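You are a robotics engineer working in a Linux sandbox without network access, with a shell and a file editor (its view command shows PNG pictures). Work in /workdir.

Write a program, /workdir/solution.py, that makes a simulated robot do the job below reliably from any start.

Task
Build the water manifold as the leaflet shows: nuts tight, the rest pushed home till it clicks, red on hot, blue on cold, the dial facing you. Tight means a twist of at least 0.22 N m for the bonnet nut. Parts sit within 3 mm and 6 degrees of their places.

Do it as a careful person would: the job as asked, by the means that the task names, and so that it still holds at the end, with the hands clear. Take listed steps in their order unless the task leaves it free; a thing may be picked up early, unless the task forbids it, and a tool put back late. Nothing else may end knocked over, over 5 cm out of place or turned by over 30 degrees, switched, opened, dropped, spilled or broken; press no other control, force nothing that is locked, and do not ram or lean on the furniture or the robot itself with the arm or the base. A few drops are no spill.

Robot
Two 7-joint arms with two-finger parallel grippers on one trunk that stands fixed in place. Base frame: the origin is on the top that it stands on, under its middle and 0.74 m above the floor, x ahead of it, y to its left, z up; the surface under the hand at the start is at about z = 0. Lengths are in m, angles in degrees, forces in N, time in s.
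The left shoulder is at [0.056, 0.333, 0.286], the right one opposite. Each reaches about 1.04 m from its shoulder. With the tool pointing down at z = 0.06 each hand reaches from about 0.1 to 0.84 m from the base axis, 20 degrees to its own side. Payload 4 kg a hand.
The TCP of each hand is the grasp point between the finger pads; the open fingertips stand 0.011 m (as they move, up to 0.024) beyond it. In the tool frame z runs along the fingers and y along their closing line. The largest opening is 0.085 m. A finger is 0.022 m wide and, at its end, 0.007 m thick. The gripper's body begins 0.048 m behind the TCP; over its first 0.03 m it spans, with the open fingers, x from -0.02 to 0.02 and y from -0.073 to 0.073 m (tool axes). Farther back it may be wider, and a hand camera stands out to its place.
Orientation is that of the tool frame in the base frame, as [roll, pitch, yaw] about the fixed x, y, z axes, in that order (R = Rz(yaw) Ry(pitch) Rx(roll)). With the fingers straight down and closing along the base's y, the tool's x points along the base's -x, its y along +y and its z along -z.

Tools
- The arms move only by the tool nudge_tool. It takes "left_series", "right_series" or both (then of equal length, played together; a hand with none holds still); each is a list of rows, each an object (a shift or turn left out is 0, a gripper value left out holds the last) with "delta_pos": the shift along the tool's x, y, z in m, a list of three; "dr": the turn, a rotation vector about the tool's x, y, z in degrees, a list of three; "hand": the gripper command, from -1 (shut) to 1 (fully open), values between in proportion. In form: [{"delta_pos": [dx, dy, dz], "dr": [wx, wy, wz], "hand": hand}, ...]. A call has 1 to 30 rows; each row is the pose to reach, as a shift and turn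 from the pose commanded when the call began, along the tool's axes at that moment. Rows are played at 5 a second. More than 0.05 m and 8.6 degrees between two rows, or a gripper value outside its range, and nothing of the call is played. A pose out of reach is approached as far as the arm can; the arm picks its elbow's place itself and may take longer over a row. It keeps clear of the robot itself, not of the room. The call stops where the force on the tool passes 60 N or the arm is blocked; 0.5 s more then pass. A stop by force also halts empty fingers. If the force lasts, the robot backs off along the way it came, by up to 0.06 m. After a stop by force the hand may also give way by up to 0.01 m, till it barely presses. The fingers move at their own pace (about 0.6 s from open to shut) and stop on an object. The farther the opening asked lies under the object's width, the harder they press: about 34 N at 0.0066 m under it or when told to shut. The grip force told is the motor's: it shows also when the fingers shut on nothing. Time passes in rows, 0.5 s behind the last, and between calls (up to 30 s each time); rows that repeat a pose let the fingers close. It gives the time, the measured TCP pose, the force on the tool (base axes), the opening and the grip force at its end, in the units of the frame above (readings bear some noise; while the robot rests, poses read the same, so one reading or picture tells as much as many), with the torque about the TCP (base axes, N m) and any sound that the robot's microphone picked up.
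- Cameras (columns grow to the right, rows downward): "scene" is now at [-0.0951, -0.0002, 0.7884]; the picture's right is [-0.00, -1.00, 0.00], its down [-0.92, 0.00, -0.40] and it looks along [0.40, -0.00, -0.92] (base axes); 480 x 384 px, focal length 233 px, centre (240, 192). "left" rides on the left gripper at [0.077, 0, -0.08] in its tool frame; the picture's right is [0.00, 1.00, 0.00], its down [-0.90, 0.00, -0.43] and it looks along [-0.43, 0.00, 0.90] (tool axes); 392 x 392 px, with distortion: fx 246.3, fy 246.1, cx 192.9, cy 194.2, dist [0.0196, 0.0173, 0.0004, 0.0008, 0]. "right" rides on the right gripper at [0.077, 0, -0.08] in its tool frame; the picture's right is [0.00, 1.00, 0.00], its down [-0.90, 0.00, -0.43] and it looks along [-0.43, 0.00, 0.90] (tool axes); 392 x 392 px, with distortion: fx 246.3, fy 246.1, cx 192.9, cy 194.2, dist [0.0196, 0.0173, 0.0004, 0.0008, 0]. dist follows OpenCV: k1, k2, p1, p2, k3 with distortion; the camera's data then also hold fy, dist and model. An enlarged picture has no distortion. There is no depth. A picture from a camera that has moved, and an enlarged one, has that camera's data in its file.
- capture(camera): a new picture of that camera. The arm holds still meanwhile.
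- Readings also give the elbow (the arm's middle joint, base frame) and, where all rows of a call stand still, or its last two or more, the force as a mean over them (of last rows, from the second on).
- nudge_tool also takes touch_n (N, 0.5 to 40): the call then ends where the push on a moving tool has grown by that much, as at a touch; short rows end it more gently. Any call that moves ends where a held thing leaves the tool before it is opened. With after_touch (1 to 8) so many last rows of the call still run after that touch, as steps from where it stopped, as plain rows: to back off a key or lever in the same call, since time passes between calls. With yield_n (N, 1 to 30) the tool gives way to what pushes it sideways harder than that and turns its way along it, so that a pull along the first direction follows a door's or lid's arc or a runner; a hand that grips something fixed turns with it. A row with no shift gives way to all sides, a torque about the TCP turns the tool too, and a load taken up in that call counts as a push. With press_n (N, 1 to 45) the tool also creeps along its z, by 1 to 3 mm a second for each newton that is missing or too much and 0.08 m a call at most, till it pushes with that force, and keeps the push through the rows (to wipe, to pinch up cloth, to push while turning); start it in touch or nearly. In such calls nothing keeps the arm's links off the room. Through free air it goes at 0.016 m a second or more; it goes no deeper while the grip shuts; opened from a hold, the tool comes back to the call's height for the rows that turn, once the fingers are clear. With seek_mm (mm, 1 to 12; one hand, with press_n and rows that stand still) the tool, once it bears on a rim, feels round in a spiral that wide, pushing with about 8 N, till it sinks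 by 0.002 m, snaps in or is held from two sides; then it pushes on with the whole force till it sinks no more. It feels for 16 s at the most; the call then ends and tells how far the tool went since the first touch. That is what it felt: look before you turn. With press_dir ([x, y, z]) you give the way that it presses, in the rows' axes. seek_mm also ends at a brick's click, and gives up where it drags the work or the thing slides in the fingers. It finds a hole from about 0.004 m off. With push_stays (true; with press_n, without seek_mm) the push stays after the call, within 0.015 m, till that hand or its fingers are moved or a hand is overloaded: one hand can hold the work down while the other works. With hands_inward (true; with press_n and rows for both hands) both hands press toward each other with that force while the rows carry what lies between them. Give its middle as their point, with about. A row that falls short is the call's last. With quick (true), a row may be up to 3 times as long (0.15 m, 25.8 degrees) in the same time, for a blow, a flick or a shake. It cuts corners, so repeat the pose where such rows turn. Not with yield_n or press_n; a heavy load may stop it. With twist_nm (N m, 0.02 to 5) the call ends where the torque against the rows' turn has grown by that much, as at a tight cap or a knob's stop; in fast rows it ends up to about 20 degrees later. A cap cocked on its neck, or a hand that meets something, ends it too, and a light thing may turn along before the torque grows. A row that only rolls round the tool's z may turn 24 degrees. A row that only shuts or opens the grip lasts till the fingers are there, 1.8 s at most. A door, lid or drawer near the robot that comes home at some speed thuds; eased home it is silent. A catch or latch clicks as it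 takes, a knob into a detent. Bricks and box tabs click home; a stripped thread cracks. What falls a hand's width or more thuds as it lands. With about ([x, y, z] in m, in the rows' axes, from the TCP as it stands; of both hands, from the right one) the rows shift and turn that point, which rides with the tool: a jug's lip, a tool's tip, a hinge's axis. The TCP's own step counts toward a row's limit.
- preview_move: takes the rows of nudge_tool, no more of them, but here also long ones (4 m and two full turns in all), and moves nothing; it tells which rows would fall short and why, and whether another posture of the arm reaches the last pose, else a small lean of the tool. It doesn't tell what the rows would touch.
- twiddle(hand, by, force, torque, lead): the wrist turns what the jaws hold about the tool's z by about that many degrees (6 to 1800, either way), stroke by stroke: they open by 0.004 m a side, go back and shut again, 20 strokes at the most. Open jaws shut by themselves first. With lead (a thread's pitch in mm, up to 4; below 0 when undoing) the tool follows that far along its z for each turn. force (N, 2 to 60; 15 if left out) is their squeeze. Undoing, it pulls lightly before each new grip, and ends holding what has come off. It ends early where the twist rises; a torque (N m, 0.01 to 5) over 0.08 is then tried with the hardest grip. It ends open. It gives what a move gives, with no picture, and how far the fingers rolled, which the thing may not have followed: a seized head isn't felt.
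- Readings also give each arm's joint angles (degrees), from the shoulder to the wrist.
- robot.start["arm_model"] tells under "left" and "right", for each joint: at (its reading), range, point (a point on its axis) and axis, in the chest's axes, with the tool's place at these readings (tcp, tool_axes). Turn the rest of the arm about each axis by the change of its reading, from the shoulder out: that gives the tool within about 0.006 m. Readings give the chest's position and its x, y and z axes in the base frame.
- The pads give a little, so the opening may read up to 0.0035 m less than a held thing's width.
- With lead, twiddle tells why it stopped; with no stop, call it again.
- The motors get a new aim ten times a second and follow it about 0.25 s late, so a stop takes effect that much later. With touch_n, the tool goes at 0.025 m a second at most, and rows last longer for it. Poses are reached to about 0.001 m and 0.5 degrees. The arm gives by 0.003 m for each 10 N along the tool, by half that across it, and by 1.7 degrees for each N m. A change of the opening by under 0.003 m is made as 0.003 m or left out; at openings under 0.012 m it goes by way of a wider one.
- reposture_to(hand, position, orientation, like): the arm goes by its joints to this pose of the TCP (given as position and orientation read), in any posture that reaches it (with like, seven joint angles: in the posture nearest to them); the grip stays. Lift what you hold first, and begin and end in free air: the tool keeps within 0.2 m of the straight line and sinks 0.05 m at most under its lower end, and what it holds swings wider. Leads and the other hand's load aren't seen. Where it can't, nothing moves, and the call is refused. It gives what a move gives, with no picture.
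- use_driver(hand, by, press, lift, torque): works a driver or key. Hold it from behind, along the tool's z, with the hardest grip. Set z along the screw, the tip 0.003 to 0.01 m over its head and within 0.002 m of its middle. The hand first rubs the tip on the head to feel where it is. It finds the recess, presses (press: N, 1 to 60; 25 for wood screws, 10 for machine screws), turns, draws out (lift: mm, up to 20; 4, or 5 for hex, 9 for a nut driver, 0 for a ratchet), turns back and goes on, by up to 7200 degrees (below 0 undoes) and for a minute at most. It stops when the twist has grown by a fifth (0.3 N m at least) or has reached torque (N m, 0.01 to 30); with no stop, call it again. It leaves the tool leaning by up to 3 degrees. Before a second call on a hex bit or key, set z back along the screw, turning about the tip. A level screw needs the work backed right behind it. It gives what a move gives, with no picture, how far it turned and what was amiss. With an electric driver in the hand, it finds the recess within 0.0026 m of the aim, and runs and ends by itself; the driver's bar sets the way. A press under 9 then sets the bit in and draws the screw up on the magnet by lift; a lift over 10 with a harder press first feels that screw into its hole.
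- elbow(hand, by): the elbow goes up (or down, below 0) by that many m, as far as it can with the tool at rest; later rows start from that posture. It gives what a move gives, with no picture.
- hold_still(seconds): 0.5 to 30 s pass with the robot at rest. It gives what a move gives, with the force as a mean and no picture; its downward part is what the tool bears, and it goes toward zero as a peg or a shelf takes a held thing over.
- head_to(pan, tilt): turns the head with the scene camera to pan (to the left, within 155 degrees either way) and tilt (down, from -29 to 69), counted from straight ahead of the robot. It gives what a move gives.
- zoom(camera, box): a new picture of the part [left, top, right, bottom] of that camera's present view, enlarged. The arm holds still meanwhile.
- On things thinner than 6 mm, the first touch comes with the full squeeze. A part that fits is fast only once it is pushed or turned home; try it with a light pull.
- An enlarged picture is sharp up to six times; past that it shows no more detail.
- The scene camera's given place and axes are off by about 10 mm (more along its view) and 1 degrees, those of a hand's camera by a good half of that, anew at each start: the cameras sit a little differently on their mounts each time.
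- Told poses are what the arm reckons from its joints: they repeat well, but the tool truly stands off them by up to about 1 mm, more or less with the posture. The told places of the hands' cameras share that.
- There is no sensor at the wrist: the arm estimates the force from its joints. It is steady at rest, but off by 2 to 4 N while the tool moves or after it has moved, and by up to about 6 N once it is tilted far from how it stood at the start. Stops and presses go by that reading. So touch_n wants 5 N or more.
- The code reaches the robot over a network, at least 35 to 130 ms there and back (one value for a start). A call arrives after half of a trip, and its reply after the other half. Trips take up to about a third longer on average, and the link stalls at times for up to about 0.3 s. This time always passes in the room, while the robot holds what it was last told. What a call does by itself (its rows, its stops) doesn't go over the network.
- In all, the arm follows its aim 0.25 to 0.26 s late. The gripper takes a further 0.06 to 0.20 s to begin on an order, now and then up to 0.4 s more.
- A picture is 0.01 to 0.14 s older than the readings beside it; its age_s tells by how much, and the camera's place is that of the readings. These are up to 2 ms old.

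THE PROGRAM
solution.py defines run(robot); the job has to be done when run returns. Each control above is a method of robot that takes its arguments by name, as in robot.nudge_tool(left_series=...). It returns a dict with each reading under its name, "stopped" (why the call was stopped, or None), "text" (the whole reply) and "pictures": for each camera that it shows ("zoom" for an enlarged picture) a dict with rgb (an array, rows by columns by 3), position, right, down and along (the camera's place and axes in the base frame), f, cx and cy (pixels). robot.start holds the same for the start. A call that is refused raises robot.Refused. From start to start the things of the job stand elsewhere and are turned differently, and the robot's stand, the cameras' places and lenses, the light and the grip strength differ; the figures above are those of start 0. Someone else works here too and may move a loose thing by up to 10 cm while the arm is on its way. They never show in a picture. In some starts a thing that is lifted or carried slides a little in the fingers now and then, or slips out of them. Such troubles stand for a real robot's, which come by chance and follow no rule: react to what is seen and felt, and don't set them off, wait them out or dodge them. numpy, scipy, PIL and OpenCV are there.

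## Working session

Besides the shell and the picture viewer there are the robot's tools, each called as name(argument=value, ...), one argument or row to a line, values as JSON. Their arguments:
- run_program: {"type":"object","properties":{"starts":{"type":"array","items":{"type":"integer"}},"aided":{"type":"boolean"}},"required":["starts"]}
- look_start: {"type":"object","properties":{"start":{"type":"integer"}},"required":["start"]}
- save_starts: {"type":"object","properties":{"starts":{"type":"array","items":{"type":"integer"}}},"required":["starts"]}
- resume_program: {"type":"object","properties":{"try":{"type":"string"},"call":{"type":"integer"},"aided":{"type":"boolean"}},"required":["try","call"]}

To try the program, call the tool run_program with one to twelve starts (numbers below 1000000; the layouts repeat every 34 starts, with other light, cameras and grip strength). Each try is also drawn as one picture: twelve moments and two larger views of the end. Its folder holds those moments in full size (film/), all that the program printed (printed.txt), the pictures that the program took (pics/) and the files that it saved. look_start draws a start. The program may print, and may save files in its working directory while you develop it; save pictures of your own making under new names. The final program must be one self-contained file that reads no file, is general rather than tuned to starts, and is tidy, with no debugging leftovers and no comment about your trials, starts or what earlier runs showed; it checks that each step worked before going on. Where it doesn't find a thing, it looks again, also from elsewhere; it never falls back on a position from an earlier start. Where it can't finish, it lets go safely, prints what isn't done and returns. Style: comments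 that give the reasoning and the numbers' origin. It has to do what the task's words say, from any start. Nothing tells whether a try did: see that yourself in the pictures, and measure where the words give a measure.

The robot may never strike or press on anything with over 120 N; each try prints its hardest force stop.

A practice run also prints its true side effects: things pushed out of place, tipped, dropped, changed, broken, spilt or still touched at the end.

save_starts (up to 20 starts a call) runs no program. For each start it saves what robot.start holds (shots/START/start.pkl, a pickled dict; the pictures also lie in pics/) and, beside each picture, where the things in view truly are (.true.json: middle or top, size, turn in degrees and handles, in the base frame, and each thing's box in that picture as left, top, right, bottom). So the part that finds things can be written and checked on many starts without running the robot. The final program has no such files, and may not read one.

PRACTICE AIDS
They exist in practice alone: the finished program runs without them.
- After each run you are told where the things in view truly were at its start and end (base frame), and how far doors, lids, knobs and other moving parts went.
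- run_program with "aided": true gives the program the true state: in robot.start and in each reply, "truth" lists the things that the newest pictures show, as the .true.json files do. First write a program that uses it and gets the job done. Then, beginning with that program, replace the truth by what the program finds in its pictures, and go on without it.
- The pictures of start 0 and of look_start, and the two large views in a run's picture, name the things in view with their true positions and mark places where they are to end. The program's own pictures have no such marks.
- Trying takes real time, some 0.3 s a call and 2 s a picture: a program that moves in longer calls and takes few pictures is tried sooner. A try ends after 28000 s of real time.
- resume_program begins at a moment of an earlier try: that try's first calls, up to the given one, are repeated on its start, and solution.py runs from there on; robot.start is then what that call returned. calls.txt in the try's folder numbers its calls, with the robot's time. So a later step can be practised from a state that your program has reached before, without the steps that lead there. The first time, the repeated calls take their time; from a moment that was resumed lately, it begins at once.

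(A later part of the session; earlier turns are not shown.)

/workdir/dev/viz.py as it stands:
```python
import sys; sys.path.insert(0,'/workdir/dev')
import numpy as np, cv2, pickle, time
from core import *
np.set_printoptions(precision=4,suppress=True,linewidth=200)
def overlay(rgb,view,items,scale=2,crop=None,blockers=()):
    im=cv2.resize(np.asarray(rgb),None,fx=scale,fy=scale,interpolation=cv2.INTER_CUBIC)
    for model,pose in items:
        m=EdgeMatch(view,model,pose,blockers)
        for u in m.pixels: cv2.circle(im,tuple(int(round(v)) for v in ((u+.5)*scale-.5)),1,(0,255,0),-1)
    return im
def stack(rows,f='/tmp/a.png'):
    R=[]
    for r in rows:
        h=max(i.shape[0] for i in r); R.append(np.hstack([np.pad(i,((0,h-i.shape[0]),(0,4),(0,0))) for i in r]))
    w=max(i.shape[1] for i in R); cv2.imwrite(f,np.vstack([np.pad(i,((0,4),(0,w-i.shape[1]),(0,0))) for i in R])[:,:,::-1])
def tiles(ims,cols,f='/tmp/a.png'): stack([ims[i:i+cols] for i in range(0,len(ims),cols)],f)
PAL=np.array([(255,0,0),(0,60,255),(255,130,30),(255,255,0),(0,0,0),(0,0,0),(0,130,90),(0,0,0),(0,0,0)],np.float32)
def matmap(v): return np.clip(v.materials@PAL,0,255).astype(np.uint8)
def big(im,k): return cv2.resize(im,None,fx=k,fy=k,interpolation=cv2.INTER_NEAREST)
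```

```bash
cd /workdir && sed -n 170,280p src/2_kit.py; cat src/5_room.py
```

```text
                for side in (1, -1):
                    a = math.atan2(y, x) + side * math.acos(radius / math.hypot(x, y))
                    u, v = radius * math.cos(a), radius * math.sin(a)
                    points, tangents = line((u, v, z0 + 1), (u, v, z1 - 1), max(2, int((z1 - z0) / 2.5)))
                    curves.append(((apply(pose, points), tangents @ pose[:3, :3].T), material))
        joined = [np.concatenate(pair) for pair in zip(self.rings, gather(curves))] if curves else self.rings
        seen = ~hidden(self.solids, eye, joined[0], skin=0.4 * MM)
        return tuple(a[seen] for a in joined)


def make_kinds():
    same, over, lying = np.eye(4), turn(X, 180), turn(Y, 90)
    dial = shift(Z * 62 * MM) @ turn(Y, 90)  # the gauge's dial faces along the part's x

    def wheel(name, colour):
        return Kind(name, 2,
                    [(same, [(0, 15, 19.9, colour), (15, 19, 16, colour)],
                      [(0, 19.6, colour), (15, 19.9, colour), (19, 6.2, colour)],
                      [(19, 2.5, BARE, 1), (19, 9.5, colour, 1), (19, 14, colour, 1), (0, 11, colour, -1), (0, 16, colour, -1)])],
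                    {"upright": (same, 9.5), "inverted": (over, 9.5), "lying": (lying, 19.7)})

    def stub(name, colour):
        return Kind(name, 2,
                    [(same, [(0, 100, 8, colour)], [(0, 7.8, colour), (100, 7.8, colour)], [])],
                    {"lying": (lying, 8)})

    return [
        Kind("valve cartridge", 4,
             [(same, [(0, 24, 10.1, PALE), (24, 40, 6.4, BRASS), (40, 52, 4.5, BRASS)],
               [(0.7, 10.1, PALE), (24, 10, PALE), (24, 6.4, BRASS), (40, 6.2, BRASS), (51.8, 4.1, BRASS)],
               [(52, 1.5, BRASS, 1)])],
             {"upright": (same, 26), "lying": (lying, 10)}),
        Kind("bonnet nut", 4,
             [(same, [(0, 15, 19, ANY)], [(0, 18.7, ANY), (14.4, 19.1, ANY), (15, 7.3, ANY), (0, 15.3, ANY)],
               [(15, 3, DARK, 1), (15, 11, PALE, 1), (15, 15, PALE, 1), (0, 17, PALE, -1)])],
             {"upright": (same, 7.5), "inverted": (over, 7.5), "lying": (lying, 18.7)}),
        wheel("red valve wheel", RED), wheel("blue valve wheel", BLUE),
        stub("red pipe stub", RED), stub("blue pipe stub", BLUE),
        Kind("hammer arrester", 2,
             [(same, [(0, 17, 7.3, COPPER), (17, 42.8, 12.7, COPPER), (42.8, 69.6, 13, PALE),
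                      (69.6, 87, 12.7, COPPER), (87, 92.5, 10.8, COPPER), (92.5, 96, 7, COPPER)],
               [(0.2, 7, COPPER), (17.6, 12.4, COPPER), (42.8, 13, COPPER), (69.6, 13, COPPER),
                (95.8, 6.8, COPPER)], [])],
             {"lying": (lying, 13), "upright": (same, 48)}),
        Kind("pressure gauge", 1,
             [(same, [(0, 17, 7.4, COPPER), (17, 29, 9.6, BRASS), (29, 38, 6.2, BRASS)],
               [(0.2, 7, COPPER), (17, 9.6, BRASS), (29, 9.6, BRASS)], []),
              (dial, [(-11, 11, 24.8, DARK)], [(-10.65, 24.7, ANY), (10.65, 24.7, ANY), (11, 23, ANY)],
               [(11, 8, PALE, 1), (11, 16, PALE, 1), (-11, 8, DARK, -1), (-11, 19, DARK, -1)])],
             {"face down": (lying, 11), "face up": (turn(Y, -90), 11), "upright": (same, 43.4)}),
    ]


KINDS = {kind.name: kind for kind in make_kinds()}
BENCH_MODEL = BenchModel()
LEANING = "leaning"


class Part:
    """A part as last seen, and the view it was seen in. Its rest is one of its kind's, or LEANING."""

    def __init__(self, kind, pose, rest=LEANING, score=1.0, view=None):
        self.kind, self.pose, self.rest, self.score, self.view = kind, pose, rest, score, view

    @property
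    def centre(self):
        return apply(self.pose, self.kind.centre)

    @property
    def solids(self):
        return moved(self.pose, self.kind.solids)

    @property
    def level(self):
        """The height of what it rests on."""
        if self.rest == LEANING:
            return apply(self.pose, self.kind.hull)[:, 2].min()
        return self.pose[2, 3] - self.kind.rests[self.rest][2, 3]

    @property
    def pixel(self):
        """The size of a pixel where it was seen: the smaller, the surer its place."""
        return self.view.pixel_size(self.centre) if self.view else np.inf

    def overlaps(self, solids):
        """Whether the part would have to lie well inside one of these solids."""
        points = np.vstack([self.kind.hull, *(pose[:3, 3] for pose, _, _ in self.kind.solids)])
        return distance(solids, apply(self.pose, points)).min() < -4 * MM


def resting_part(kind, pose):
    """A part that lies at this pose, in whichever rest is nearest to it."""
    up = slice(2 if kind.round else 0, 3)
    return Part(kind, pose, min(kind.rests, key=lambda rest: norm(kind.rests[rest][2, up] - pose[2, up])))


class Slot:
    """Where a part belongs. Outward from there, at `entry` mm it can first meet its seat, and at
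    `loose` mm it stops until it is screwed or pushed home."""

    def __init__(self, name, position, entry, loose, rotation=np.eye(4)):
        self.kind, self.entry, self.loose = KINDS[name], entry * MM, loose * MM
        self.pose = shift(np.array(position) * MM) @ rotation
        self.out = self.pose[:3, 2]
        # A round part may go in at any turn about its axis, and a stub with either end.
        self.poses = np.array([self.pose @ turn(Z, a) for a in range(0, 360 if self.kind.round else 1, 15)])
        if self.kind.family == "stub":
            self.poses = np.vstack([self.poses, self.poses @ about(self.kind.centre, turn(X, 180))])
        self.part, self.done, self.tries = None, False, 0  # the tries are those to make it fast

    def __str__(self):
# ------------------------------------------------------------------------------------------------
# The room: what is known to be where, and how an arm gets about in it.
# ------------------------------------------------------------------------------------------------

PARKED = np.array([0, -12, 0, 35, 0, 35, 0])  # nearly upright: out of the head camera's view
JOINT_LEVERS = (1, 1, 0.6, 1, 0.6, 0.6, 0.25)  # how far a degree of each joint moves the hand
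NO_LOAD = np.zeros((0, 3))
TRAVEL_ROOM = 0.015
TRAVEL_HEIGHT = CARTRIDGE_HEIGHT + 0.008      # passes over a part that was moved unseen


class Room:
    def __init__(self, robot):
        self.link = Link(robot)
        self.head = Camera(self.link, "scene")
        self.arms = [Arm(self.link, side) for side in ("left", "right")]
        self.loose, self.fitted, self.leaflet = [], [], []
        self.chance = np.random.default_rng(0)
        self.pan, self.tilt = self.link.readings["head pan, tilt"]
        self.failures = []  # (arm, tool pose) of places that it did not get to, or that led nowhere

    def other(self, arm):
        return self.arms[arm is self.arms[0]]

    def mast(self):
        """The head's mast: a foot, a bar that pans with the head, and a pole that leans back."""
        panned = inverse(self.arms[0].bench) @ turn(Z, self.pan)
        return moved(panned, [rod((0, 0, -5), (0, 0, 90), 52), box((-60, 95), (-28, 28), (70, 120)),
                              rod((25, 0, 110), (-38, 0, 450), 30), rod((-38, 0, 450), (-100, 0, 790), 30),
                              rod((-100, 0, 740), (-100, 0, 860), 80)])

    def robot_solids(self, but=None):
        """The robot, but for the moving links of one arm."""
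        return self.mast() + [solid for arm in self.arms
                              for solid in arm.base_solids() + ([] if arm is but else arm.moving_solids())]

    def part_solids(self, but=None):
        return [solid for part in self.loose + self.fitted if part is not but for solid in part.solids]

    def obstacles(self, arm, but=None):
        """All that a hand must keep off. An idle arm counts as parked, since it is parked first."""
        idle = self.other(arm)
        return (FIXTURES + self.leaflet + WALLS + self.part_solids(but) + self.mast() + arm.base_solids()
                + idle.base_solids() + self.parked_solids(idle))

    def parked_solids(self, arm):
        elbow = arm.forward(PARKED)[0]
        return [rod(apply(inverse(arm.bench), arm.shoulder) / MM, elbow / MM + Z * 50, 68)]

    def hand_room(self, tools, gap, solids, load=NO_LOAD):
        """For each tool pose, how much more room than it needs the hand has, with what it holds."""
        points, needed = hand_cloud(round(gap / MM))
        points, needed = np.vstack([points, load]), np.append(needed, np.zeros(len(load)))
        placed = apply(tools, points)
        return (np.where(placed[..., 2] < needed, -1, distance(solids, placed, 0.035)) - needed).min(-1)

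    def arm_room(self, arm, joints):
        """For each posture, how far the links are from the room and the hand is from the upper arm."""
        idle = self.other(arm)
        points, radii = arm.link_cloud(joints)
        solids = self.leaflet + WALLS + BENCH + self.mast() + idle.base_solids() + self.parked_solids(idle)
        hand = apply(arm.forward(joints)[2].reshape(-1, 4, 4), np.array([(0, 0, 0), (0.07, 0, -0.1), (0, 0, -0.15)]))
        own = norm(hand.reshape(*joints.shape[:-1], 3, 1, 3) - points[..., None, :5, :]).min((-1, -2)) - 0.125
        return np.minimum((distance(solids, points, 0.13) - radii).min(-1), own)

    def best_postures(self, arm, *stages):
        """For stacks of tool poses that are passed one after the other by short straight moves:
        the best joints for the first of them, and a cost (infinite where it can't be done)."""
        cost, first = np.tile(abs(SWIVELS) / 120, (len(stages[0]), 1)), None
        for failed in (failed for failed_arm, failed in self.failures if failed_arm is arm):
            cost[(norm(stages[0] - failed)[:, :3].max(1) < 0.4) & (norm((stages[0] - failed)[:, :3, 3]) < 0.04)] += 2
        for tools in stages:
            joints, margins = arm.postures(tools)
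            first = joints if first is None else first
            room = self.arm_room(arm, joints)
            cost = cost + (np.maximum(20 - margins, 0) / 10 + np.maximum(0.04 - room, 0) * 50
                           + np.maximum(20 - joints[..., 5], 0) / 10) / len(stages)  # a straight wrist is singular
            cost[(margins < 4) | (room < 0.008) | (abs(joints - first).max(-1) > 75)] = np.inf
        cost += 5 * (first[..., 0] > 105)  # the arm reaches round behind the mast, which is a long way to go
        best = np.arange(len(cost)), cost.argmin(1)
        return first[best], cost[best]

    def stretch(self, arm, a, b):
        """Tool poses and joints at small steps of a move by the joints between two (pose, joints)."""
        shares = np.linspace(0, 1, 3 + int(abs((b[1] - a[1]) * JOINT_LEVERS).max() / 1.5))[:, None]
        joints = a[1] + shares * (b[1] - a[1])
        tools = arm.forward(joints)[2]
        tools[:, :3, 3] += (1 - shares) * (a[0] - tools[0])[:3, 3] + shares * (b[0] - tools[-1])[:3, 3]
        return tools, joints

    def waypoints(self, arm, start, end):
        """Places that a route may pass, as (pose, joints): its ends, places round and between them,
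        and the way the arm came."""
        points = [start, end, *arm.trail]

        def add(poses, like):
            options, margins = arm.postures(np.array(poses))
            change = np.where(margins > 3, abs(options - like).max(-1), np.inf)
            points.extend((pose, joints[c.argmin()]) for pose, joints, c in zip(poses, options, change) if c.min() < 70)

        for pose, joints in (start, end):
            ways = ([Z * rise for rise in (0.03, 0.06, 0.09, 0.13, 0.19, 0.27)] + [-pose[:3, 2] * 0.05, -pose[:3, 2] * 0.1]
                    + list(self.chance.normal((0, 0, 0.05), (0.06, 0.06, 0.03), (10, 3))))
            add([shift(way) @ pose for way in ways], joints)
            upright = np.where([1, 0, 0, 0, 0, 0, 1], joints, PARKED)  # high enough to swing past the mast
            points += [(arm.forward(via)[2], via) for via in (upright, (upright + joints) / 2)]
        for share in (0.25, 0.5, 0.75):
            joints = start[1] + share * (end[1] - start[1])
            pose = frame(arm.forward(joints)[2][:3, :3], between(start[0], end[0], share)[:3, 3])
            add([shift(Z * rise) @ pose for rise in (0, 0.04, 0.08, 0.15)], joints)
        return points

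    def route_price(self, arm, ends, load):
        """A function that tells what passing each of some postures costs: the more the less room and
        height there is. The two ends are given, so near them a route need only be as good as they are."""
        solids, cloud = self.obstacles(arm), np.vstack([hand_cloud(round(arm.gap / MM))[0], load])

        def measure(tools, postures):
            return np.array([np.minimum(self.hand_room(tools, arm.gap, solids, load), self.arm_room(arm, postures)),
                             apply(tools, cloud)[..., 2].min(1)])

        end_poses, end_postures = map(np.array, zip(*ends))
        end_rooms, end_heights = measure(end_poses, end_postures)

        def price(tools, postures):
            room, height = measure(tools, postures)
            from_ends = norm(tools[:, :3, 3] - end_poses[:, None, :3, 3])

            def lack(have, at_ends, wanted, slope):
                return np.maximum(np.minimum((at_ends[:, None] - 0.002 + slope * from_ends).min(0), wanted) - have, 0)

            cost = 300 * lack(room, end_rooms, TRAVEL_ROOM, 0.1) + 100 * lack(height, end_heights, TRAVEL_HEIGHT, 0.5)
            cost += 2 * len(load[:1]) * ~on_bench(tools[:, :3, 3], 0.06)
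            return np.where(lack(room, end_rooms, 0.003, 0.02) > 0, np.inf, cost)

        return price

    def cheapest_chain(self, arm, points, price, loaded, refused):
        """The cheapest way from the first waypoint to the second, or None. Stretches are priced only
        once they are part of the cheapest chain."""
        poses, postures = map(np.array, zip(*points))
        # A load is kept low, so that it falls little if it slips.
        heights, lengths = np.add.outer(poses[:, 2, 3], poses[:, 2, 3]), norm(poses[:, None, :3, 3] - poses[:, :3, 3])
        cost = 0.4 + abs((postures[:, None] - postures) * JOINT_LEVERS).max(-1) / 60 + loaded * 8 * heights * (0.15 + lengths)
        unfit = np.isinf(price(poses, postures))
        cost[unfit], cost[:, unfit] = np.inf, np.inf
        for a, b in refused:
            cost[np.ix_(abs(postures - a).max(1) < 12, abs(postures - b).max(1) < 12)] = np.inf
        priced = set()
        while len(priced) < 200:
            _, before = dijkstra(cost, indices=0, return_predecessors=True)
            chain = [1]
            while chain[0] > 0:
                chain.insert(0, before[chain[0]])
            if chain[0] < 0:
                break
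            fresh = [pair for pair in zip(chain, chain[1:]) if pair not in priced]
            if not fresh:
                return [points[k] for k in chain]
            for a, b in fresh:
                cost[a, b] += price(*self.stretch(arm, points[a], points[b])).max()
                priced.add((a, b))
        return None

    def explore(self, arm, points, price):
        """Waypoints for when the arm has to get round something, such as the mast. A tree of free moves
        is grown from each end, toward places near the given waypoints, until the two trees meet."""
        def grow(chains, target):
            chain = min(chains, key=lambda chain: norm((chain[-1][1] - target[1]) * JOINT_LEVERS))
            tools, postures = self.stretch(arm, chain[-1], target)
            blocked = np.flatnonzero(price(tools, postures) > 2.9)
            if not len(blocked):
                chains.append(chain + [target])
            elif blocked[0] > 3:
                chains.append(chain + [(tools[blocked[0] - 2], postures[blocked[0] - 2])])
            return not len(blocked)

        trees = [[points[0]]], [[points[1]]]
        for k in range(400):
            target = points[self.chance.integers(len(points))]
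            if k % 6 > 1:
                via = np.clip(target[1] + self.chance.normal(0, 15 + k / 10, 7), arm.low + 10, arm.high - 10)
                target = arm.forward(via)[2], via
            grow(trees[k % 2], target)
            if grow(trees[1 - k % 2], trees[k % 2][-1][-1]):
                return trees[0][-1][1:] + trees[1][-1][1:-1]
        return []

    def find_route(self, arm, goal, joints, load, refused):
        ends = [(arm.pose, arm.joints), (goal, joints)]
        points, price = self.waypoints(arm, *ends), self.route_price(arm, ends, load)
        return (self.cheapest_chain(arm, points, price, len(load) > 0, refused)
                or self.cheapest_chain(arm, ends + self.explore(arm, points, price), price, len(load) > 0, refused))

    def follow(self, arm, route):
        """Returns the joints at the ends of the stretch that the robot refused, if it did."""
        for first, last in zip(route, route[1:]):
            tools, postures = self.stretch(arm, first, last)
            tools[-1] = last[0]
            # In hops of at most 60 degrees, which leave the robot no cause to go another way.
            hops = math.ceil(max(abs(postures[-1] - postures[0])[:6].max() / 60, 1))
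            for k in np.linspace(0, len(tools) - 1, hops + 1).astype(int)[1:]:
                try:
                    arm.swing(tools[k], postures[k])
                except Refusal:
                    return arm.joints, last[1]
            arm.trail = [*arm.trail, first][-8:]
        return None

    def travel(self, arm, goal, joints, load=NO_LOAD):
        """Takes the tool to a pose in free air, by a route that is checked against the room."""
        if arm.misses(goal) < 0.002 and abs(arm.joints - joints).max() < 30:
            return
        self.failures.append((arm, goal))  # until it has arrived
        refused = []
        for _ in range(3):
            route = self.find_route(arm, goal, joints, load, refused)
            if route and (stretch := self.follow(arm, route)):
                refused.append(stretch)
            elif route and arm.misses(goal) < 0.008:
                self.failures.pop()
                return
        raise Setback(f"there is no free route for the {arm.name} arm")

    def park(self, arm):
        if arm.pose[2, 3] < 1.0:
            joints = PARKED + (0, 0, 0, 0, 0, 0, 90 * np.sign(arm.joints[6]))
            self.travel(arm, arm.forward(joints)[2], joints)

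    def turn_head(self, pan, tilt):
        if (pan, tilt) != (self.pan, self.tilt):
            for arm in self.arms:
                self.park(arm)
            self.link.call("head_to", pan=float(pan), tilt=float(tilt))
            self.pan, self.tilt = pan, tilt

    def go(self, arm, goal, joints, load=NO_LOAD):
        self.park(self.other(arm))
        self.travel(arm, goal, joints, load)

    def viewpoints(self, arm, point, reach, angles):
        """Tool poses, from (yaw, tilt) pairs, that have a point mid-picture at a given distance,
        with their joints and costs."""
        behind = shift(-apply(arm.mount, Z * reach))
        tools = np.array([shift(point) @ turn(Z, yaw) @ turn(Y, tilt) @ DOWN @ behind for yaw, tilt in angles])
        joints, cost = self.best_postures(arm, tools)
        cost[self.hand_room(tools, WIDEST, self.obstacles(arm)) < 0.02] = np.inf
        return tools, joints, cost
```

```bash
cd /workdir && cat dev/log.py dev/build.sh; cat src/7_planner.py
```

```text
# ---- dev logging tail ----
import pickle, time, traceback
np.set_printoptions(precision=1, suppress=True, linewidth=220)
_LOG = open('log.txt', 'w') if __name__ != 'devcore' else __import__('sys').stdout; _S = dict(F=None, n=0, depth=0, t0=time.time(), views=[], truth={})
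def L(*a):
    F = _S['F']; c = F.room.link.readings['clock'] if F else 0
    print(f"{_S['n']:4d} {c:6.0f} {time.time()-_S['t0']:5.0f} " + '  ' * _S['depth'], *a, file=_LOG, flush=True)
_print = print
def print(*a, **k):
    if 'file' in k: return _print(*a, **k)
    L('PRINT', *a); _S['p'] = _S.get('p', 0) + 1
    if _S['p'] < 7 or a[0].startswith(('Not', 'The')): _print(*a)
def _d(x):
    if isinstance(x, Part): return f"<{x.kind.name} {x.rest} {x.centre*1000} s{x.score:.2f}>"
    if isinstance(x, Slot): return f"<{x.kind.family}@{x.pose[1,3]*1000:.0f}>"
    if isinstance(x, (Arm, Kind)): return x.name
    if isinstance(x, Held): return f"Held({_d(x.hold)} n{len(x.likeness.outline[0])} {x.sure})"
    if isinstance(x, Plan): return f"Plan({x.cost:.1f} {x.arm.name} {_d(x.part)} w{x.width*1000:.0f} tilt {tilt_of(x.part.pose@inverse(x.hold)):.0f}/{tilt_of(x.placing.goal@inverse(x.hold)):.0f})"
    if isinstance(x, np.ndarray) and x.shape == (4, 4): return f"[{x[:3,3]*1000} z{np.round(x[:3,2],2).tolist()}]"
    if isinstance(x, np.ndarray) and x.shape == (3,): return f"{x*1000}"
    if isinstance(x, np.ndarray): return f"arr{x.shape}"
    if isinstance(x, (tuple, list)): return '(' + ', '.join(_d(v) for v in x[:6]) + ')' if len(x) < 7 else f'list{len(x)}'
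    if isinstance(x, float): return f"{x:.4g}"
    if isinstance(x, View): return 'view'
    if callable(x): return 'fn'
    return str(x)[:60]
def _wrap(cls, name, after=None):
    if not hasattr(cls, name): return
    f = getattr(cls, name)
    def g(self, *a, **k):
        L(f"{name}", *map(_d, a)); _S['depth'] += 1
        try: r = f(self, *a, **k)
        except Setback as e:
            _S['depth'] -= 1; L(f"!{name}: {e}"); raise
        _S['depth'] -= 1
        if r is not None or after: L(f"={name}", _d(r) if r is not None else '', after(self) if after else '')
        return r
    setattr(cls, name, g)
_call = Link.call
def _logged(self, control, **k):
    if time.time() - _S['t0'] > LIMIT: raise TimeoutError('dev limit')
    try: r = _call(self, control, **k)
    except Setback:
        _S['n'] += 1; L('REFUSED', k, 'from', self.readings[k['hand'] + '_joint angles'] if 'hand' in k else ''); raise
    _S['n'] += 1
    if control == 'zoom': _S['pic'] = r['pictures']['zoom']
    for t in r.get('truth') or []: _S['truth'].setdefault(_S['n'], []).append(t)
    F = _S['F']
    heard = [l for l in r['text'].splitlines() if l.startswith(('heard', 'stopped', 'fingers rolled'))]
    heard = [l.split(': the force on the tool changed')[0] for l in heard]
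    if control in ('nudge_tool', 'twiddle') or heard:
        side = k.get('hand') or ('left' if 'left_series' in k else 'right'); arm = F.room.arms[side == 'right']
        rows = k.get(side + '_series', [])
        L(f". {control[:5]} {side[0]} n{len(rows)} {({a:b for a,b in k.items() if 'series' not in a and a in ('touch_n','press_n','by','seek_mm','twist_nm')}) or ''} p{arm.pose[:3,3]*1000} gap {arm.gap*1000:.1f} f{arm.force}", *heard)
    return r
Link.call = _logged
_snap = Camera.snapshot
def _snapshot(self, *a):
    v = _snap(self, *a); v.pic, v.cast = _S['pic'], self.cast; F = _S['F']
    import sys as _sys
    fr = _sys._getframe(); names = []
    while fr: names.append(fr.f_code.co_name); fr = fr.f_back
    names = [n for n in names if n not in ('g', '_snapshot', 'aim', 'picture', 'hand_picture', 'head_picture', 'picture_of_held')]
    held = getattr(F, 'held', None)
    _S['views'].append(dict(n=_S['n'], tag=names[0], cam=self.name, pic=_S['pic'], camera=v.camera, cast=self.cast, blockers=v.blockers,
                            tool=self.pose if isinstance(self, Arm) else None, gap=self.gap if isinstance(self, Arm) else None,
                            held=held and (held.part.kind.name, held.hold), loose=[(p.kind.name, p.pose, p.rest, p.score) for p in F.room.loose],
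                            fitted=[(p.kind.name, p.pose) for p in F.room.fitted], leaflet=F.room.leaflet))
    L('. view', self.name, names[0]); return v
Camera.snapshot = _snapshot
_judge = judge
def judge(views, kind, pose, ways, others):
    r = _judge(views, kind, pose, ways, others)
    import sys as _sys
    who = _sys._getframe(1).f_code.co_name; who2 = _sys._getframe(2).f_code.co_name
    if who != 'settle' or who2 == 'hold_at_rest':
        L(f"judge {who} {kind.name} moved {(apply(r[0],kind.centre)-apply(pose,kind.centre))*1000} turned {rotation_between(pose,r[0])} score {r[1]:.2f} seen {r[2]:.2f}")
    return r
for _n in [n for n, v in vars(Fitter).items() if callable(v) and not n.startswith('_') and n not in ('check_held', 'picture_of_held', 'empty_hand', 'advance', 'carry_out', 'assemble', 'build')]: _wrap(Fitter, _n)
for _n in ('calibrate', 'survey', 'look_closer', 'take_stock'): _wrap(Sight, _n, lambda s: f"missing {[k.name for k in s.missing()]}")
_wrap(Sight, 'local_shift'); _wrap(Planner, 'next_move'); _wrap(Room, 'travel')
_init = Fitter.__init__
def _finit(self, robot):
    _init(self, robot); _S['F'] = self
Fitter.__init__ = _finit
import copyreg, io, os, zlib
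class _P(pickle.Pickler):
    def persistent_id(self, o):
        if isinstance(o, Kind): return ('kind', o.name)
        if o is _S['F'].room.link.robot: return ('robot',)
        if isinstance(o, type) and o.__name__ in ('Fitter','Room','Link','Camera','Arm','Sight','Planner','Part','Slot','Plan','Placing','View','Held','Likeness'): return ('class', o.__name__)
        if isinstance(o, View): return ('view', o.pic, o.camera, o.cast, o.blockers)
class _U(pickle.Unpickler):
    def persistent_load(self, p):
        if p[0] == 'kind': return KINDS[p[1]]
        if p[0] == 'robot': return self.robot
        if p[0] == 'class': return globals()[p[1]]
        v = View(*p[1:]); v.pic, v.cast = p[1], p[3]; return v
def _dump(tag):
    with open(f"state_{_S['n']:04d}_{tag}.pk", 'wb') as f: _P(f).dump(_S['F'])
def _undump(path, robot):
    u = _U(open(path, 'rb')); u.robot = robot; return u.load()
_adv = Fitter.advance
def _advance(self, slots):
    _dump('adv')
    try: return _adv(self, slots)
    except Setback:
        _dump('fail'); raise
Fitter.advance = _advance
_run = run
RESUME = None
LIMIT = 4000
def _resume(robot):
    import glob
    F = _S['F'] = _undump(glob.glob(f'/workdir/runs/{RESUME[0]}/state_{RESUME[1]:04d}_*.pk')[0], robot); _S['n'] = RESUME[1]
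    F.room.link.readings.update(robot.start)
    if 'EXPERIMENT' in globals(): return EXPERIMENT(F)
    F.assemble(); F.withdraw(); _print([str(s) for ss in F.steps for s in ss if not s.done])
def run(robot):
    try: (_resume if RESUME else _run)(robot)
    except Exception:
        L(traceback.format_exc()); _print(traceback.format_exc()[-900:])
    F = _S['F']
    pickle.dump(dict(views=_S['views'], truth=_S['truth'], bench=[a.bench for a in F.room.arms], head=F.room.head.bench,
                     correction=[a.correction for a in F.room.arms], start=dict(robot.start)), open('views.pkl', 'wb'))
    _print(f"calls {_S['n']} clock {F.room.link.readings['clock']:.0f} real {time.time()-_S['t0']:.0f}")
_fe = fit_edges
def fit_edges(views, model, pose, *a, **k):
    r = _fe(views, model, pose, *a, **k)
    if isinstance(model, Likeness): L(f"like moved {(apply(r[0],model.centre)-apply(pose,model.centre))*1000} turned {norm(rotation_between(pose,r[0])):.1f} score {r[1]:.2f}")
    return r
#!/bin/bash
# build.sh [dev tail files...]
cd /workdir; cat src/*.py "$@" > solution.py; cat src/*.py > dev/core.py; cat src/*.py dev/log.py > dev/devcore.py
python -c "import ast;ast.parse(open('solution.py').read())"
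# ------------------------------------------------------------------------------------------------
# Planning: a grasp, an arm and its postures such that a part can be both taken and put in.
# ------------------------------------------------------------------------------------------------

# For each family: the least z on the part that the fingers may reach, and its grips as (z, width).
GRIPS = {"cartridge": (26, ((36, 14), (42, 14))), "nut": (-99, ((7.5, 38),)), "wheel": (-99, ((8, 39.5),)),
         "stub": (-99, [(z, 16) for z in (50, 36, 64, 18, 82)]), "arrester": (22, [(z, 26) for z in (54, 40, 68, 80)]),
         "gauge": (25, ((62, 49.6), (62, 22)))}
APPROACH = 0.07   # the hand stops this far short of a grasp to look, and draws back as far to let go
LIFT = 0.012      # a part goes straight up this far, which clears a cradle's pegs, and then draws back
STANDOFF = 0.012  # a held part stops this far short of its entry, to be looked at
RELEASE = 0.009   # the jaws open by this much to let go
GOOD = 5          # a plan that costs less is not worth bettering; an upright hand with room all round costs 0

Grasp = collections.namedtuple("Grasp", "tool width cost")
Placing = collections.namedtuple("Placing", "cost goal joints")
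Plan = collections.namedtuple("Plan", "cost arm part hold width joints placing")  # hold: the part in the tool frame


def tilt_of(tools):
    """How far tools lean from pointing straight down."""
    return np.degrees(np.arccos(np.clip(-tools[..., 2, 2], -1, 1)))


def closing_lines(part, width):
    """The directions in which the jaws can close on a part: across one of its cylinders, or on the
    two faces of the gauge. Only those within 30 degrees of level are of use on the bench."""
    axis = part.pose[:3, 2 if part.kind.round else 0]
    if not part.kind.round and width < 30 * MM:
        lines = np.array([axis, -axis])
    else:
        level = unit(np.cross(axis, Z + X * 1e-3))
        lines = Rotation.from_rotvec(np.outer(range(0, 360, 15), axis), degrees=True).apply(level)
    return lines[abs(lines[:, 2]) < 0.55]


def grasps(part):
    """All tool poses in which the pads get a sound hold, as deep as the bench and the part allow."""
    floor, grips = GRIPS[part.kind.family]
    level = part.level if part.level > 0.012 else 0  # the fingers fit between a cradle's rails
    for z, width in np.array(grips) * MM:
        point = apply(part.pose, Z * z)
        for closing in closing_lines(part, width):
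            down = unit(closing * closing[2] - Z)
            for tilt in range(-60, 61, 15):
                axes = np.column_stack([np.cross(closing, down), closing, down]) @ spin(1, tilt)
                # A leaning pad reaches lowest with a corner, which is brought near the part's middle.
                aside, depth = -5 * MM * axes[2, 0], 12 * MM
                for normal, height in ((Z, point[2] - level - 2.5 * MM), (part.pose[:3, 2], z - floor * MM)):
                    nx, ny, nz = normal @ axes
                    spare = height - 11 * MM * abs(nx) - aside * nx - (width / 2 + 10 * MM) * abs(ny)
                    depth = min(depth, spare / max(-nz, 1e-3))
                bite = depth + 6 * MM * abs(axes[2, 0])
                if bite > 2.5 * MM:
                    tool = frame(axes, point) @ shift((-aside, 0, depth - fingertip(width)))
                    sight = unit(axes @ (0.43, 0, -0.9))[2]  # how steeply the hand's camera looks down
                    yield Grasp(tool, width, (tilt_of(tool) / 45) ** 2 + max(0, 1 - bite / (7 * MM)) + 2 * abs(closing[2])
                                + ((z / MM - grips[0][0]) / 35) ** 2 + 2.5 * max(0, 0.75 - sight))


def crowding(room):
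    """The cost of having little room: nothing from 6 mm on, and infinite under 0.5 mm."""
    return np.where(room < 0.5 * MM, np.inf, np.maximum(1 - room / (6 * MM), 0) * 2)


def way_in(tools):
    """The ends of the straight moves by which a hand takes a part: it comes from the first."""
    return tools @ shift(-Z * APPROACH), tools, shift(Z * LIFT) @ tools @ shift(-Z * APPROACH)


class Planner:
    def __init__(self, room):
        self.room = room

    def opening(self, solids, part, tool, width):
        """The cost of the best opening with which to go down to a grasp and lift it, and that opening."""
        down = np.array([tool @ shift(-Z * APPROACH * share) for share in (0, 0.15, 0.35, 0.65, 1)])
        up = shift(Z * LIFT) @ down
        closed, best = self.room.hand_room(up, width, solids).min(), (np.inf, 0)
        # The part may have been touching its neighbours, but it must not be drawn through them.
        if closed > 0 and distance(solids, apply(up[1:] @ inverse(tool) @ part.pose, part.kind.hull), 0.01).min() > -1.5 * MM:
            for margin, cost in ((8, 0), (5, 0.3), (2.5, 1)):  # mm a side; a close look is good to about 1
                gap = width + 2 * margin * MM
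                if cost < best[0]:
                    best = min(best, (cost + crowding(min(closed, self.room.hand_room(down, gap, solids).min())), gap))
        return best

    def placing(self, arm, part, hold, width, goals, rise, out, useful=lambda goal: True):
        """The best of several poses in which to leave a held part, coming to it from `rise` m along
        `out`. The joints are those at the start of that way."""
        room, tools = self.room, goals @ inverse(hold)
        order = np.argsort(tilt_of(tools), kind="stable")[:min(400, (tilt_of(tools) < 100).sum())]
        if not len(order):
            return None
        goals, tools = goals[order], tools[order]
        stages = [shift(out * rise) @ tools, tools, tools @ shift(-Z * APPROACH)]
        joints, cost = room.best_postures(arm, *stages)
        cost += (tilt_of(tools) / 45) ** 2
        order = np.argsort(cost)[:min(60, np.isfinite(cost).sum())]
        if not len(order):
            return None
        passed = np.array([*stages, shift(out * rise / 2) @ tools, tools @ shift(-Z * APPROACH / 3)])[:, order]
        spare = room.hand_room(passed.reshape(-1, 4, 4), width + RELEASE, room.obstacles(arm, but=part))
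        cost[order] += crowding(spare.reshape(len(passed), -1).min(0))
        for k in order[np.argsort(cost[order])]:
            if np.isfinite(cost[k]) and useful(goals[k]):
                return Placing(cost[k], goals[k], joints[k])
        return None

    def search(self, part, place, enough=0.0, but=None):
        """The cheapest plan to take a part and to leave it as `place(arm, hold, width)` finds best.
        The search ends early at a cost of `enough`. `but` is a part to be thought away."""
        room, options, best, placings = self.room, list(grasps(part)), None, {}
        tools = np.array([grasp.tool for grasp in options]).reshape(-1, 4, 4)
        ranked = []
        for arm in room.arms if options else ():
            joints, cost = room.best_postures(arm, *way_in(tools))
            cost += [grasp.cost for grasp in options]
            ranked += [(cost[k], arm, options[k], joints[k]) for k in np.flatnonzero(np.isfinite(cost))]
        solids = {arm: room.obstacles(arm, but=but or part) for arm in room.arms}
        for cost, arm, grasp, joints in sorted(ranked, key=lambda option: option[0]):
            if best and best.cost < max(cost + 0.2, enough):
                break
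            hold = inverse(grasp.tool) @ part.pose
            # Grasps that differ only by a turn about a round part's axis can be placed alike.
            key = arm, *np.rint(hold[:3, 2 if part.kind.round else 0:] * 40).flat, *np.rint(hold[:3, 3] / 0.002)
            if key in placings and (not placings[key] or best and cost + placings[key].cost > best.cost):
                continue
            cost += self.opening(solids[arm], part, grasp.tool, grasp.width)[0]
            if cost < (best.cost if best else np.inf):
                if key not in placings:
                    placings[key] = place(arm, hold, grasp.width)
                if placing := placings[key]:
                    cost += placing.cost + (abs((placing.joints - joints) * JOINT_LEVERS).max() / 110) ** 4  # a long carry
                    if not best or cost < best.cost:
                        best = Plan(cost, arm, part, hold, grasp.width, joints, placing)
        return best

    def into_slot(self, arm, part, hold, width, slot):
        return self.placing(arm, part, hold, width, slot.poses, slot.entry + STANDOFF, slot.out)

    def direct(self, part, slot, enough=0.0, but=None):
        """A plan that takes a part straight to its slot."""
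        return self.search(part, lambda arm, hold, width: self.into_slot(arm, but or part, hold, width, slot), enough, but)

    def free_spots(self, part, near):
        """A few places on the bench, well apart, with room for a part and the fingers round it."""
        spots = np.array([(x, y, 0.012) for x in np.arange(-0.26, 0.25, 0.02) for y in np.arange(-0.5, 0.51, 0.02)])
        solids = [solid for arm in self.room.arms for solid in self.room.obstacles(arm, but=part)]
        spots = spots[distance(solids, spots, 0.1) > part.kind.radius + 0.02]
        rating = norm(spots - near) - 2 * distance(solids, spots, 0.1) + 0.2 * ~on_bench(spots, 0.18)
        spots = spots[np.argsort(rating)]
        chosen = []
        while len(spots) and len(chosen) < 5:
            chosen.append(spots[0] * (1, 1, 0))
            spots = spots[norm(spots - spots[0]) > 0.1]
        return chosen

    def onto_bench(self, arm, part, hold, width, spots, useful=lambda goal: True):
        """The best way to put a held part down, in any rest that is neither tall nor upside down."""
        kind, goals = part.kind, []
        for rest, resting in kind.rests.items():
            if rest != "inverted" and resting[2, 3] + kind.centre @ resting[2, :3] < 0.03:
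                rolls = range(0, 360 if kind.round and has_heading(kind, resting) else 1, 5)
                poses = np.array([resting @ turn(Z, roll) for roll in rolls])
                jaws = abs((poses @ inverse(hold))[:, 2, 1])  # they are to be level
                goals += [shift(spot) @ turn(Z, yaw) @ pose for pose in poses[jaws < min(jaws.min() + 0.02, 0.5)]
                          for spot in spots for yaw in range(0, 360, 30)]
        goals = np.array(goals).reshape(-1, 4, 4)
        # Where the fingertips reach past the part, it has to drop the last few millimetres.
        drop = np.maximum(2.5 * MM - apply(goals @ inverse(hold), fingertip_corners(width))[..., 2].min(1), 0)
        goals[:, 2, 3] += drop
        return self.placing(arm, part, hold, width, goals[drop < 0.012], APPROACH, Z, useful)

    def anyhow(self, arm, part, hold, width):
        """A way to be rid of a part however it sits in the fingers: they point down, over a free spot."""
        lowest = max(fingertip(width) + 3 * MM, apply(hold, part.kind.hull)[:, 2].max())
        goals = [shift(spot + Z * lowest) @ turn(Z, yaw) @ DOWN @ hold
                 for spot in self.free_spots(part, arm.pose[:3, 3]) for yaw in range(0, 360, 30)]
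        return self.placing(arm, part, hold, width, np.array(goals).reshape(-1, 4, 4), APPROACH, Z)

    def by_way_of_bench(self, part, slot):
        """A plan that puts a part down where, and so that, it can then go straight to its slot."""
        spots, verdicts = self.free_spots(part, (part.centre + slot.pose[:3, 3]) / 2), {}

        def useful(goal):
            there = resting_part(part.kind, goal)
            heading = goal[:2, 2] + goal[:2, 0] * (not part.kind.round)
            key = there.rest, *np.rint(there.centre / 0.01), *np.rint(heading * 10)
            if key not in verdicts and len(verdicts) < 30:
                verdicts[key] = self.direct(there, slot, enough=GOOD, but=part)
            return verdicts.get(key) and verdicts[key].cost < GOOD

        return self.search(part, lambda arm, hold, width: self.onto_bench(arm, part, hold, width, spots, useful), GOOD)

    def out_of_the_way(self, part):
        """A plan that takes away a neighbour which crowds a part."""
        gaps = {other: distance(part.solids, apply(other.pose, other.kind.hull)).min()
                for other in self.room.loose if other is not part}
        for other in sorted((other for other in gaps if gaps[other] < 0.04), key=gaps.get):
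            spots = [spot for spot in self.free_spots(other, other.centre) if norm(spot - part.centre) > 0.12]
            plan = self.search(other, lambda arm, hold, width: self.onto_bench(arm, other, hold, width, spots), GOOD)
            if plan:
                return plan
        return None

    def straight_move(self, pairs):
        """The first good plan that takes a part straight to its slot, or else the best one."""
        best = None
        for part, slot in pairs:
            plan = self.direct(part, slot)
            if plan and (not best or plan.cost < best[0].cost):
                best = plan, slot
            if plan and plan.cost < GOOD:
                break
        return best

    def preparing_move(self, pairs):
        for prepare in (self.by_way_of_bench, lambda part, _: self.out_of_the_way(part)):
            for part, slot in dict(reversed(pairs)).items():
                if plan := prepare(part, slot):
                    return plan, None
        return None

    def next_move(self, slots):
        """A plan for one of the empty slots of a step, and that slot (None if the plan only prepares).
        If the bar on the head's mast is what is in the way, the head is turned."""
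        room, pairs = self.room, []
        for kind in dict.fromkeys(slot.kind for slot in slots):
            parts = sorted((part for part in room.loose if part.kind is kind), key=lambda part: -part.centre[1])
            # Parts and slots are paired in their order along the bench, so that none has far to go.
            pairs += [(abs(i - j), part, slot) for i, part in enumerate(parts)
                      for j, slot in enumerate(slot for slot in slots if slot.kind is kind)]
        pairs = [pair[1:] for pair in sorted(pairs, key=lambda pair: pair[0])]
        if not pairs:
            raise Setback(f"no {slots[0].kind.name} is to be found")
        near_mast = distance(room.mast(), np.array([part.centre for part, _ in pairs]), 0.2).min() < 0.2
        present, moves = room.pan, []
        for (find, detour), pan in itertools.product(((self.straight_move, 0), (self.preparing_move, 3)),
                                                     [present] + [-75, 75] * bool(near_mast)):
            room.pan = pan
            if move := find(pairs):
                moves.append((move[0].cost + detour + (pan != present), pan, move))
            room.pan = present
            if any(cost < GOOD + detour + 1.5 for cost, _, _ in moves):
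                break
        if not moves:
            raise Setback(f"no way was found to fetch {slots[0]}")
        _, pan, move = min(moves, key=lambda option: option[0])
        room.turn_head(pan, room.tilt)
        return move

    def early_move(self, steps):
        """A plan that takes a part out from beside the manifold, if the parts that go on before it
        would leave the hand no room there."""
        room, now, ahead = self.room, self.room.fitted, []
        for slots in steps:
            for part in (part for part in room.loose if part.kind in [slot.kind for slot in slots]):
                room.fitted = ahead
                shut_in = not self.search(part, lambda *_: Placing(0, None, PARKED), enough=np.inf)
                room.fitted = now
                if shut_in and (plan := self.by_way_of_bench(part, next(slot for slot in slots if slot.kind is part.kind))):
                    return plan
            ahead = ahead + [Part(slot.kind, slot.pose) for slot in slots]
        return None

    def from_above(self, tools, gap, but):
        """The best arm and the best of several upright tool poses for work on a fitted part."""
        room, choices = self.room, []
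        for arm in room.arms:
            joints, cost = room.best_postures(arm, shift(Z * APPROACH) @ tools, tools)
            cost += crowding(room.hand_room(tools, gap, room.obstacles(arm, but)))
            cost += abs(joints - arm.joints).max(1) / 100
            choices.append((cost.min(), arm, tools[cost.argmin()], joints[cost.argmin()]))
        cost, *choice = min(choices, key=lambda choice: choice[0])
        if np.isinf(cost):
            raise Setback(f"no hand gets at the {but.kind.name} from above")
        return choice
```

```bash
cd /workdir && ls runs/021*/ | head -80 | tr '\n' ' '; echo; grep -n -E "PRINT|REFUSED" runs/021_start2/log.txt | cut -c1-160 | head -30; cat dev/st.py | head -60
```

```text
runs/021_start2/: calls.txt film film.png log.txt pics printed.txt solution.py state_0064_adv.pk state_0082_adv.pk state_0100_adv.pk state_0118_adv.pk state_0135_adv.pk state_0154_adv.pk state_0160_adv.pk state_0177_adv.pk state_0183_adv.pk state_0192_adv.pk state_0192_fail.pk state_0226_adv.pk state_0232_adv.pk state_0249_adv.pk state_0254_adv.pk state_0272_adv.pk state_0288_adv.pk state_0295_adv.pk state_0312_adv.pk state_0327_adv.pk state_0346_adv.pk state_0359_adv.pk state_0359_fail.pk state_0375_adv.pk state_0375_fail.pk state_0390_adv.pk state_0390_fail.pk state_0419_adv.pk state_0419_fail.pk state_0442_adv.pk state_0442_fail.pk state_0476_adv.pk state_0491_adv.pk state_0510_adv.pk state_0519_adv.pk state_0519_fail.pk state_0529_adv.pk state_0529_fail.pk state_0538_fail.pk views.pkl  runs/021_start3/: calls.txt film film.png log.txt pics printed.txt solution.py state_0042_adv.pk state_0058_adv.pk state_0078_adv.pk state_0094_adv.pk state_0111_adv.pk state_0127_adv.pk state_0133_adv.pk state_0151_adv.pk state_0157_adv.pk state_0172_adv.pk state_0178_adv.pk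 state_0193_adv.pk state_0199_adv.pk state_0216_adv.pk state_0223_adv.pk state_0239_adv.pk state_0246_adv.pk state_0265_adv.pk state_0272_adv.pk state_0287_adv.pk state_0306_adv.pk state_0314_adv.pk state_0332_adv.pk 
9:   7     12    10      REFUSED {'hand': 'left', 'position': [0.32263067972192927, -0.06362735595025064, 0.2035540421750039], 'like': [56.28180837203557, 27.55
362: 192    625   398  PRINT Setback: the fingers did not get hold of a bonnet nut.
366: 194    628   399        REFUSED {'hand': 'right', 'position': [0.3577884399484795, -0.33009999999999995, 1.1506291981090642], 'like': [0.0, -12.0, 0.0, 35.
727: 359   1214   785  PRINT Setback: the red pipe stub at y = 135 mm did not click.
757: 375   1250   805  PRINT Setback: the red pipe stub at y = 135 mm did not click.
789: 390   1290   828  PRINT Setback: the red pipe stub at y = 135 mm has not stayed in its seat.
833: 419   1374   905  PRINT Setback: there is no free route for the right arm.
842: 419   1374   919  PRINT Setback: there is no free route for the right arm.
851: 419   1374   939  PRINT Setback: there is no free route for the right arm.
860: 419   1374   954  PRINT Setback: there is no free route for the right arm.
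869: 419   1374   972  PRINT Setback: there is no free route for the right arm.
878: 419   1374   992  PRINT Setback: there is no free route for the right arm.
887: 419   1374  1010  PRINT Setback: there is no free route for the right arm.
896: 419   1374  1028  PRINT Setback: there is no free route for the right arm.
905: 419   1374  1047  PRINT Setback: there is no free route for the right arm.
914: 419   1374  1066  PRINT Setback: there is no free route for the right arm.
923: 419   1374  1084  PRINT Setback: there is no free route for the right arm.
932: 419   1374  1101  PRINT Setback: there is no free route for the right arm.
941: 419   1374  1117  PRINT Setback: there is no free route for the right arm.
950: 419   1374  1133  PRINT Setback: there is no free route for the right arm.
959: 419   1374  1149  PRINT Setback: there is no free route for the right arm.
968: 419   1374  1169  PRINT Setback: there is no free route for the right arm.
977: 419   1374  1185  PRINT Setback: there is no free route for the right arm.
986: 419   1374  1201  PRINT Setback: there is no free route for the right arm.
995: 419   1374  1217  PRINT Setback: there is no free route for the right arm.
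1004: 419   1374  1232  PRINT Setback: there is no free route for the right arm.
1013: 419   1374  1248  PRINT Setback: there is no free route for the right arm.
1047: 442   1450  1297  PRINT Setback: there is no free route for the left arm.
1249: 519   1617  1391  PRINT Setback: the blue pipe stub at y = -135 mm did not click.
1274: 529   1641  1404  PRINT Setback: the blue pipe stub at y = -135 mm did not click.
import sys,glob; sys.path.insert(0,'/workdir/dev')
import devcore
from devcore import *
from devcore import _undump,_S,_d
from builtins import print
class Fake: Refused=Exception
def state(run,n,tag='*',log=False):
    F=_undump(sorted(glob.glob(f'/workdir/runs/{run}/state_{n:04d}_{tag}.pk'))[-1],Fake()); _S['F']=F
    if not log: devcore.L=lambda *a:0
    return F
D_=_d
def views(run): return pickle.load(open(f'/workdir/runs/{run}/views.pkl','rb'))
def mkview(d): return View(d['pic'],d['camera'],d['cast'],d['blockers'])
def explain(F,arm,goal,joints,load,top=12):
    room=F.room; solids=room.obstacles(arm)
    print('from',arm.joints,_d(arm.pose),'to',joints,_d(goal))
    for i,route in enumerate(room.routes(arm,(arm.pose,arm.joints),(goal,joints))):
        if i>=top: break
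        P,T=map(np.concatenate,zip(*(room.stretch(arm,a,b) for a,b in zip(route,route[1:]))))
        h=room.hand_room(T,arm.gap,solids,load); a=room.arm_room(arm,P)
        print(i,len(route),f'hand {h.min()*1000:.0f} at {T[h.argmin(),:3,3]*1000} ends {h[[0,-1]]*1000} arm {a.min()*1000:.0f} at {T[a.argmin(),:3,3]*1000} ends {a[[0,-1]]*1000}')
from viz import tiles,matmap
def crop(d,p,w=0.06,size=150,im=None):
    v=mkview(d); u=v.project(p); h=w/v.pixel_size(p); M=np.float32([[size/2/h,0,size/2-u[0]*size/2/h],[0,size/2/h,size/2-u[1]*size/2/h]])
    return cv2.warpAffine(d['pic']['rgb'] if im is None else im,M,(size,size),flags=cv2.INTER_CUBIC)
def parts(d): return [Part(KINDS[k],p,r,s) for k,p,r,s in d['loose']]+[Part(KINDS[k],p) for k,p in d['fitted']]
```

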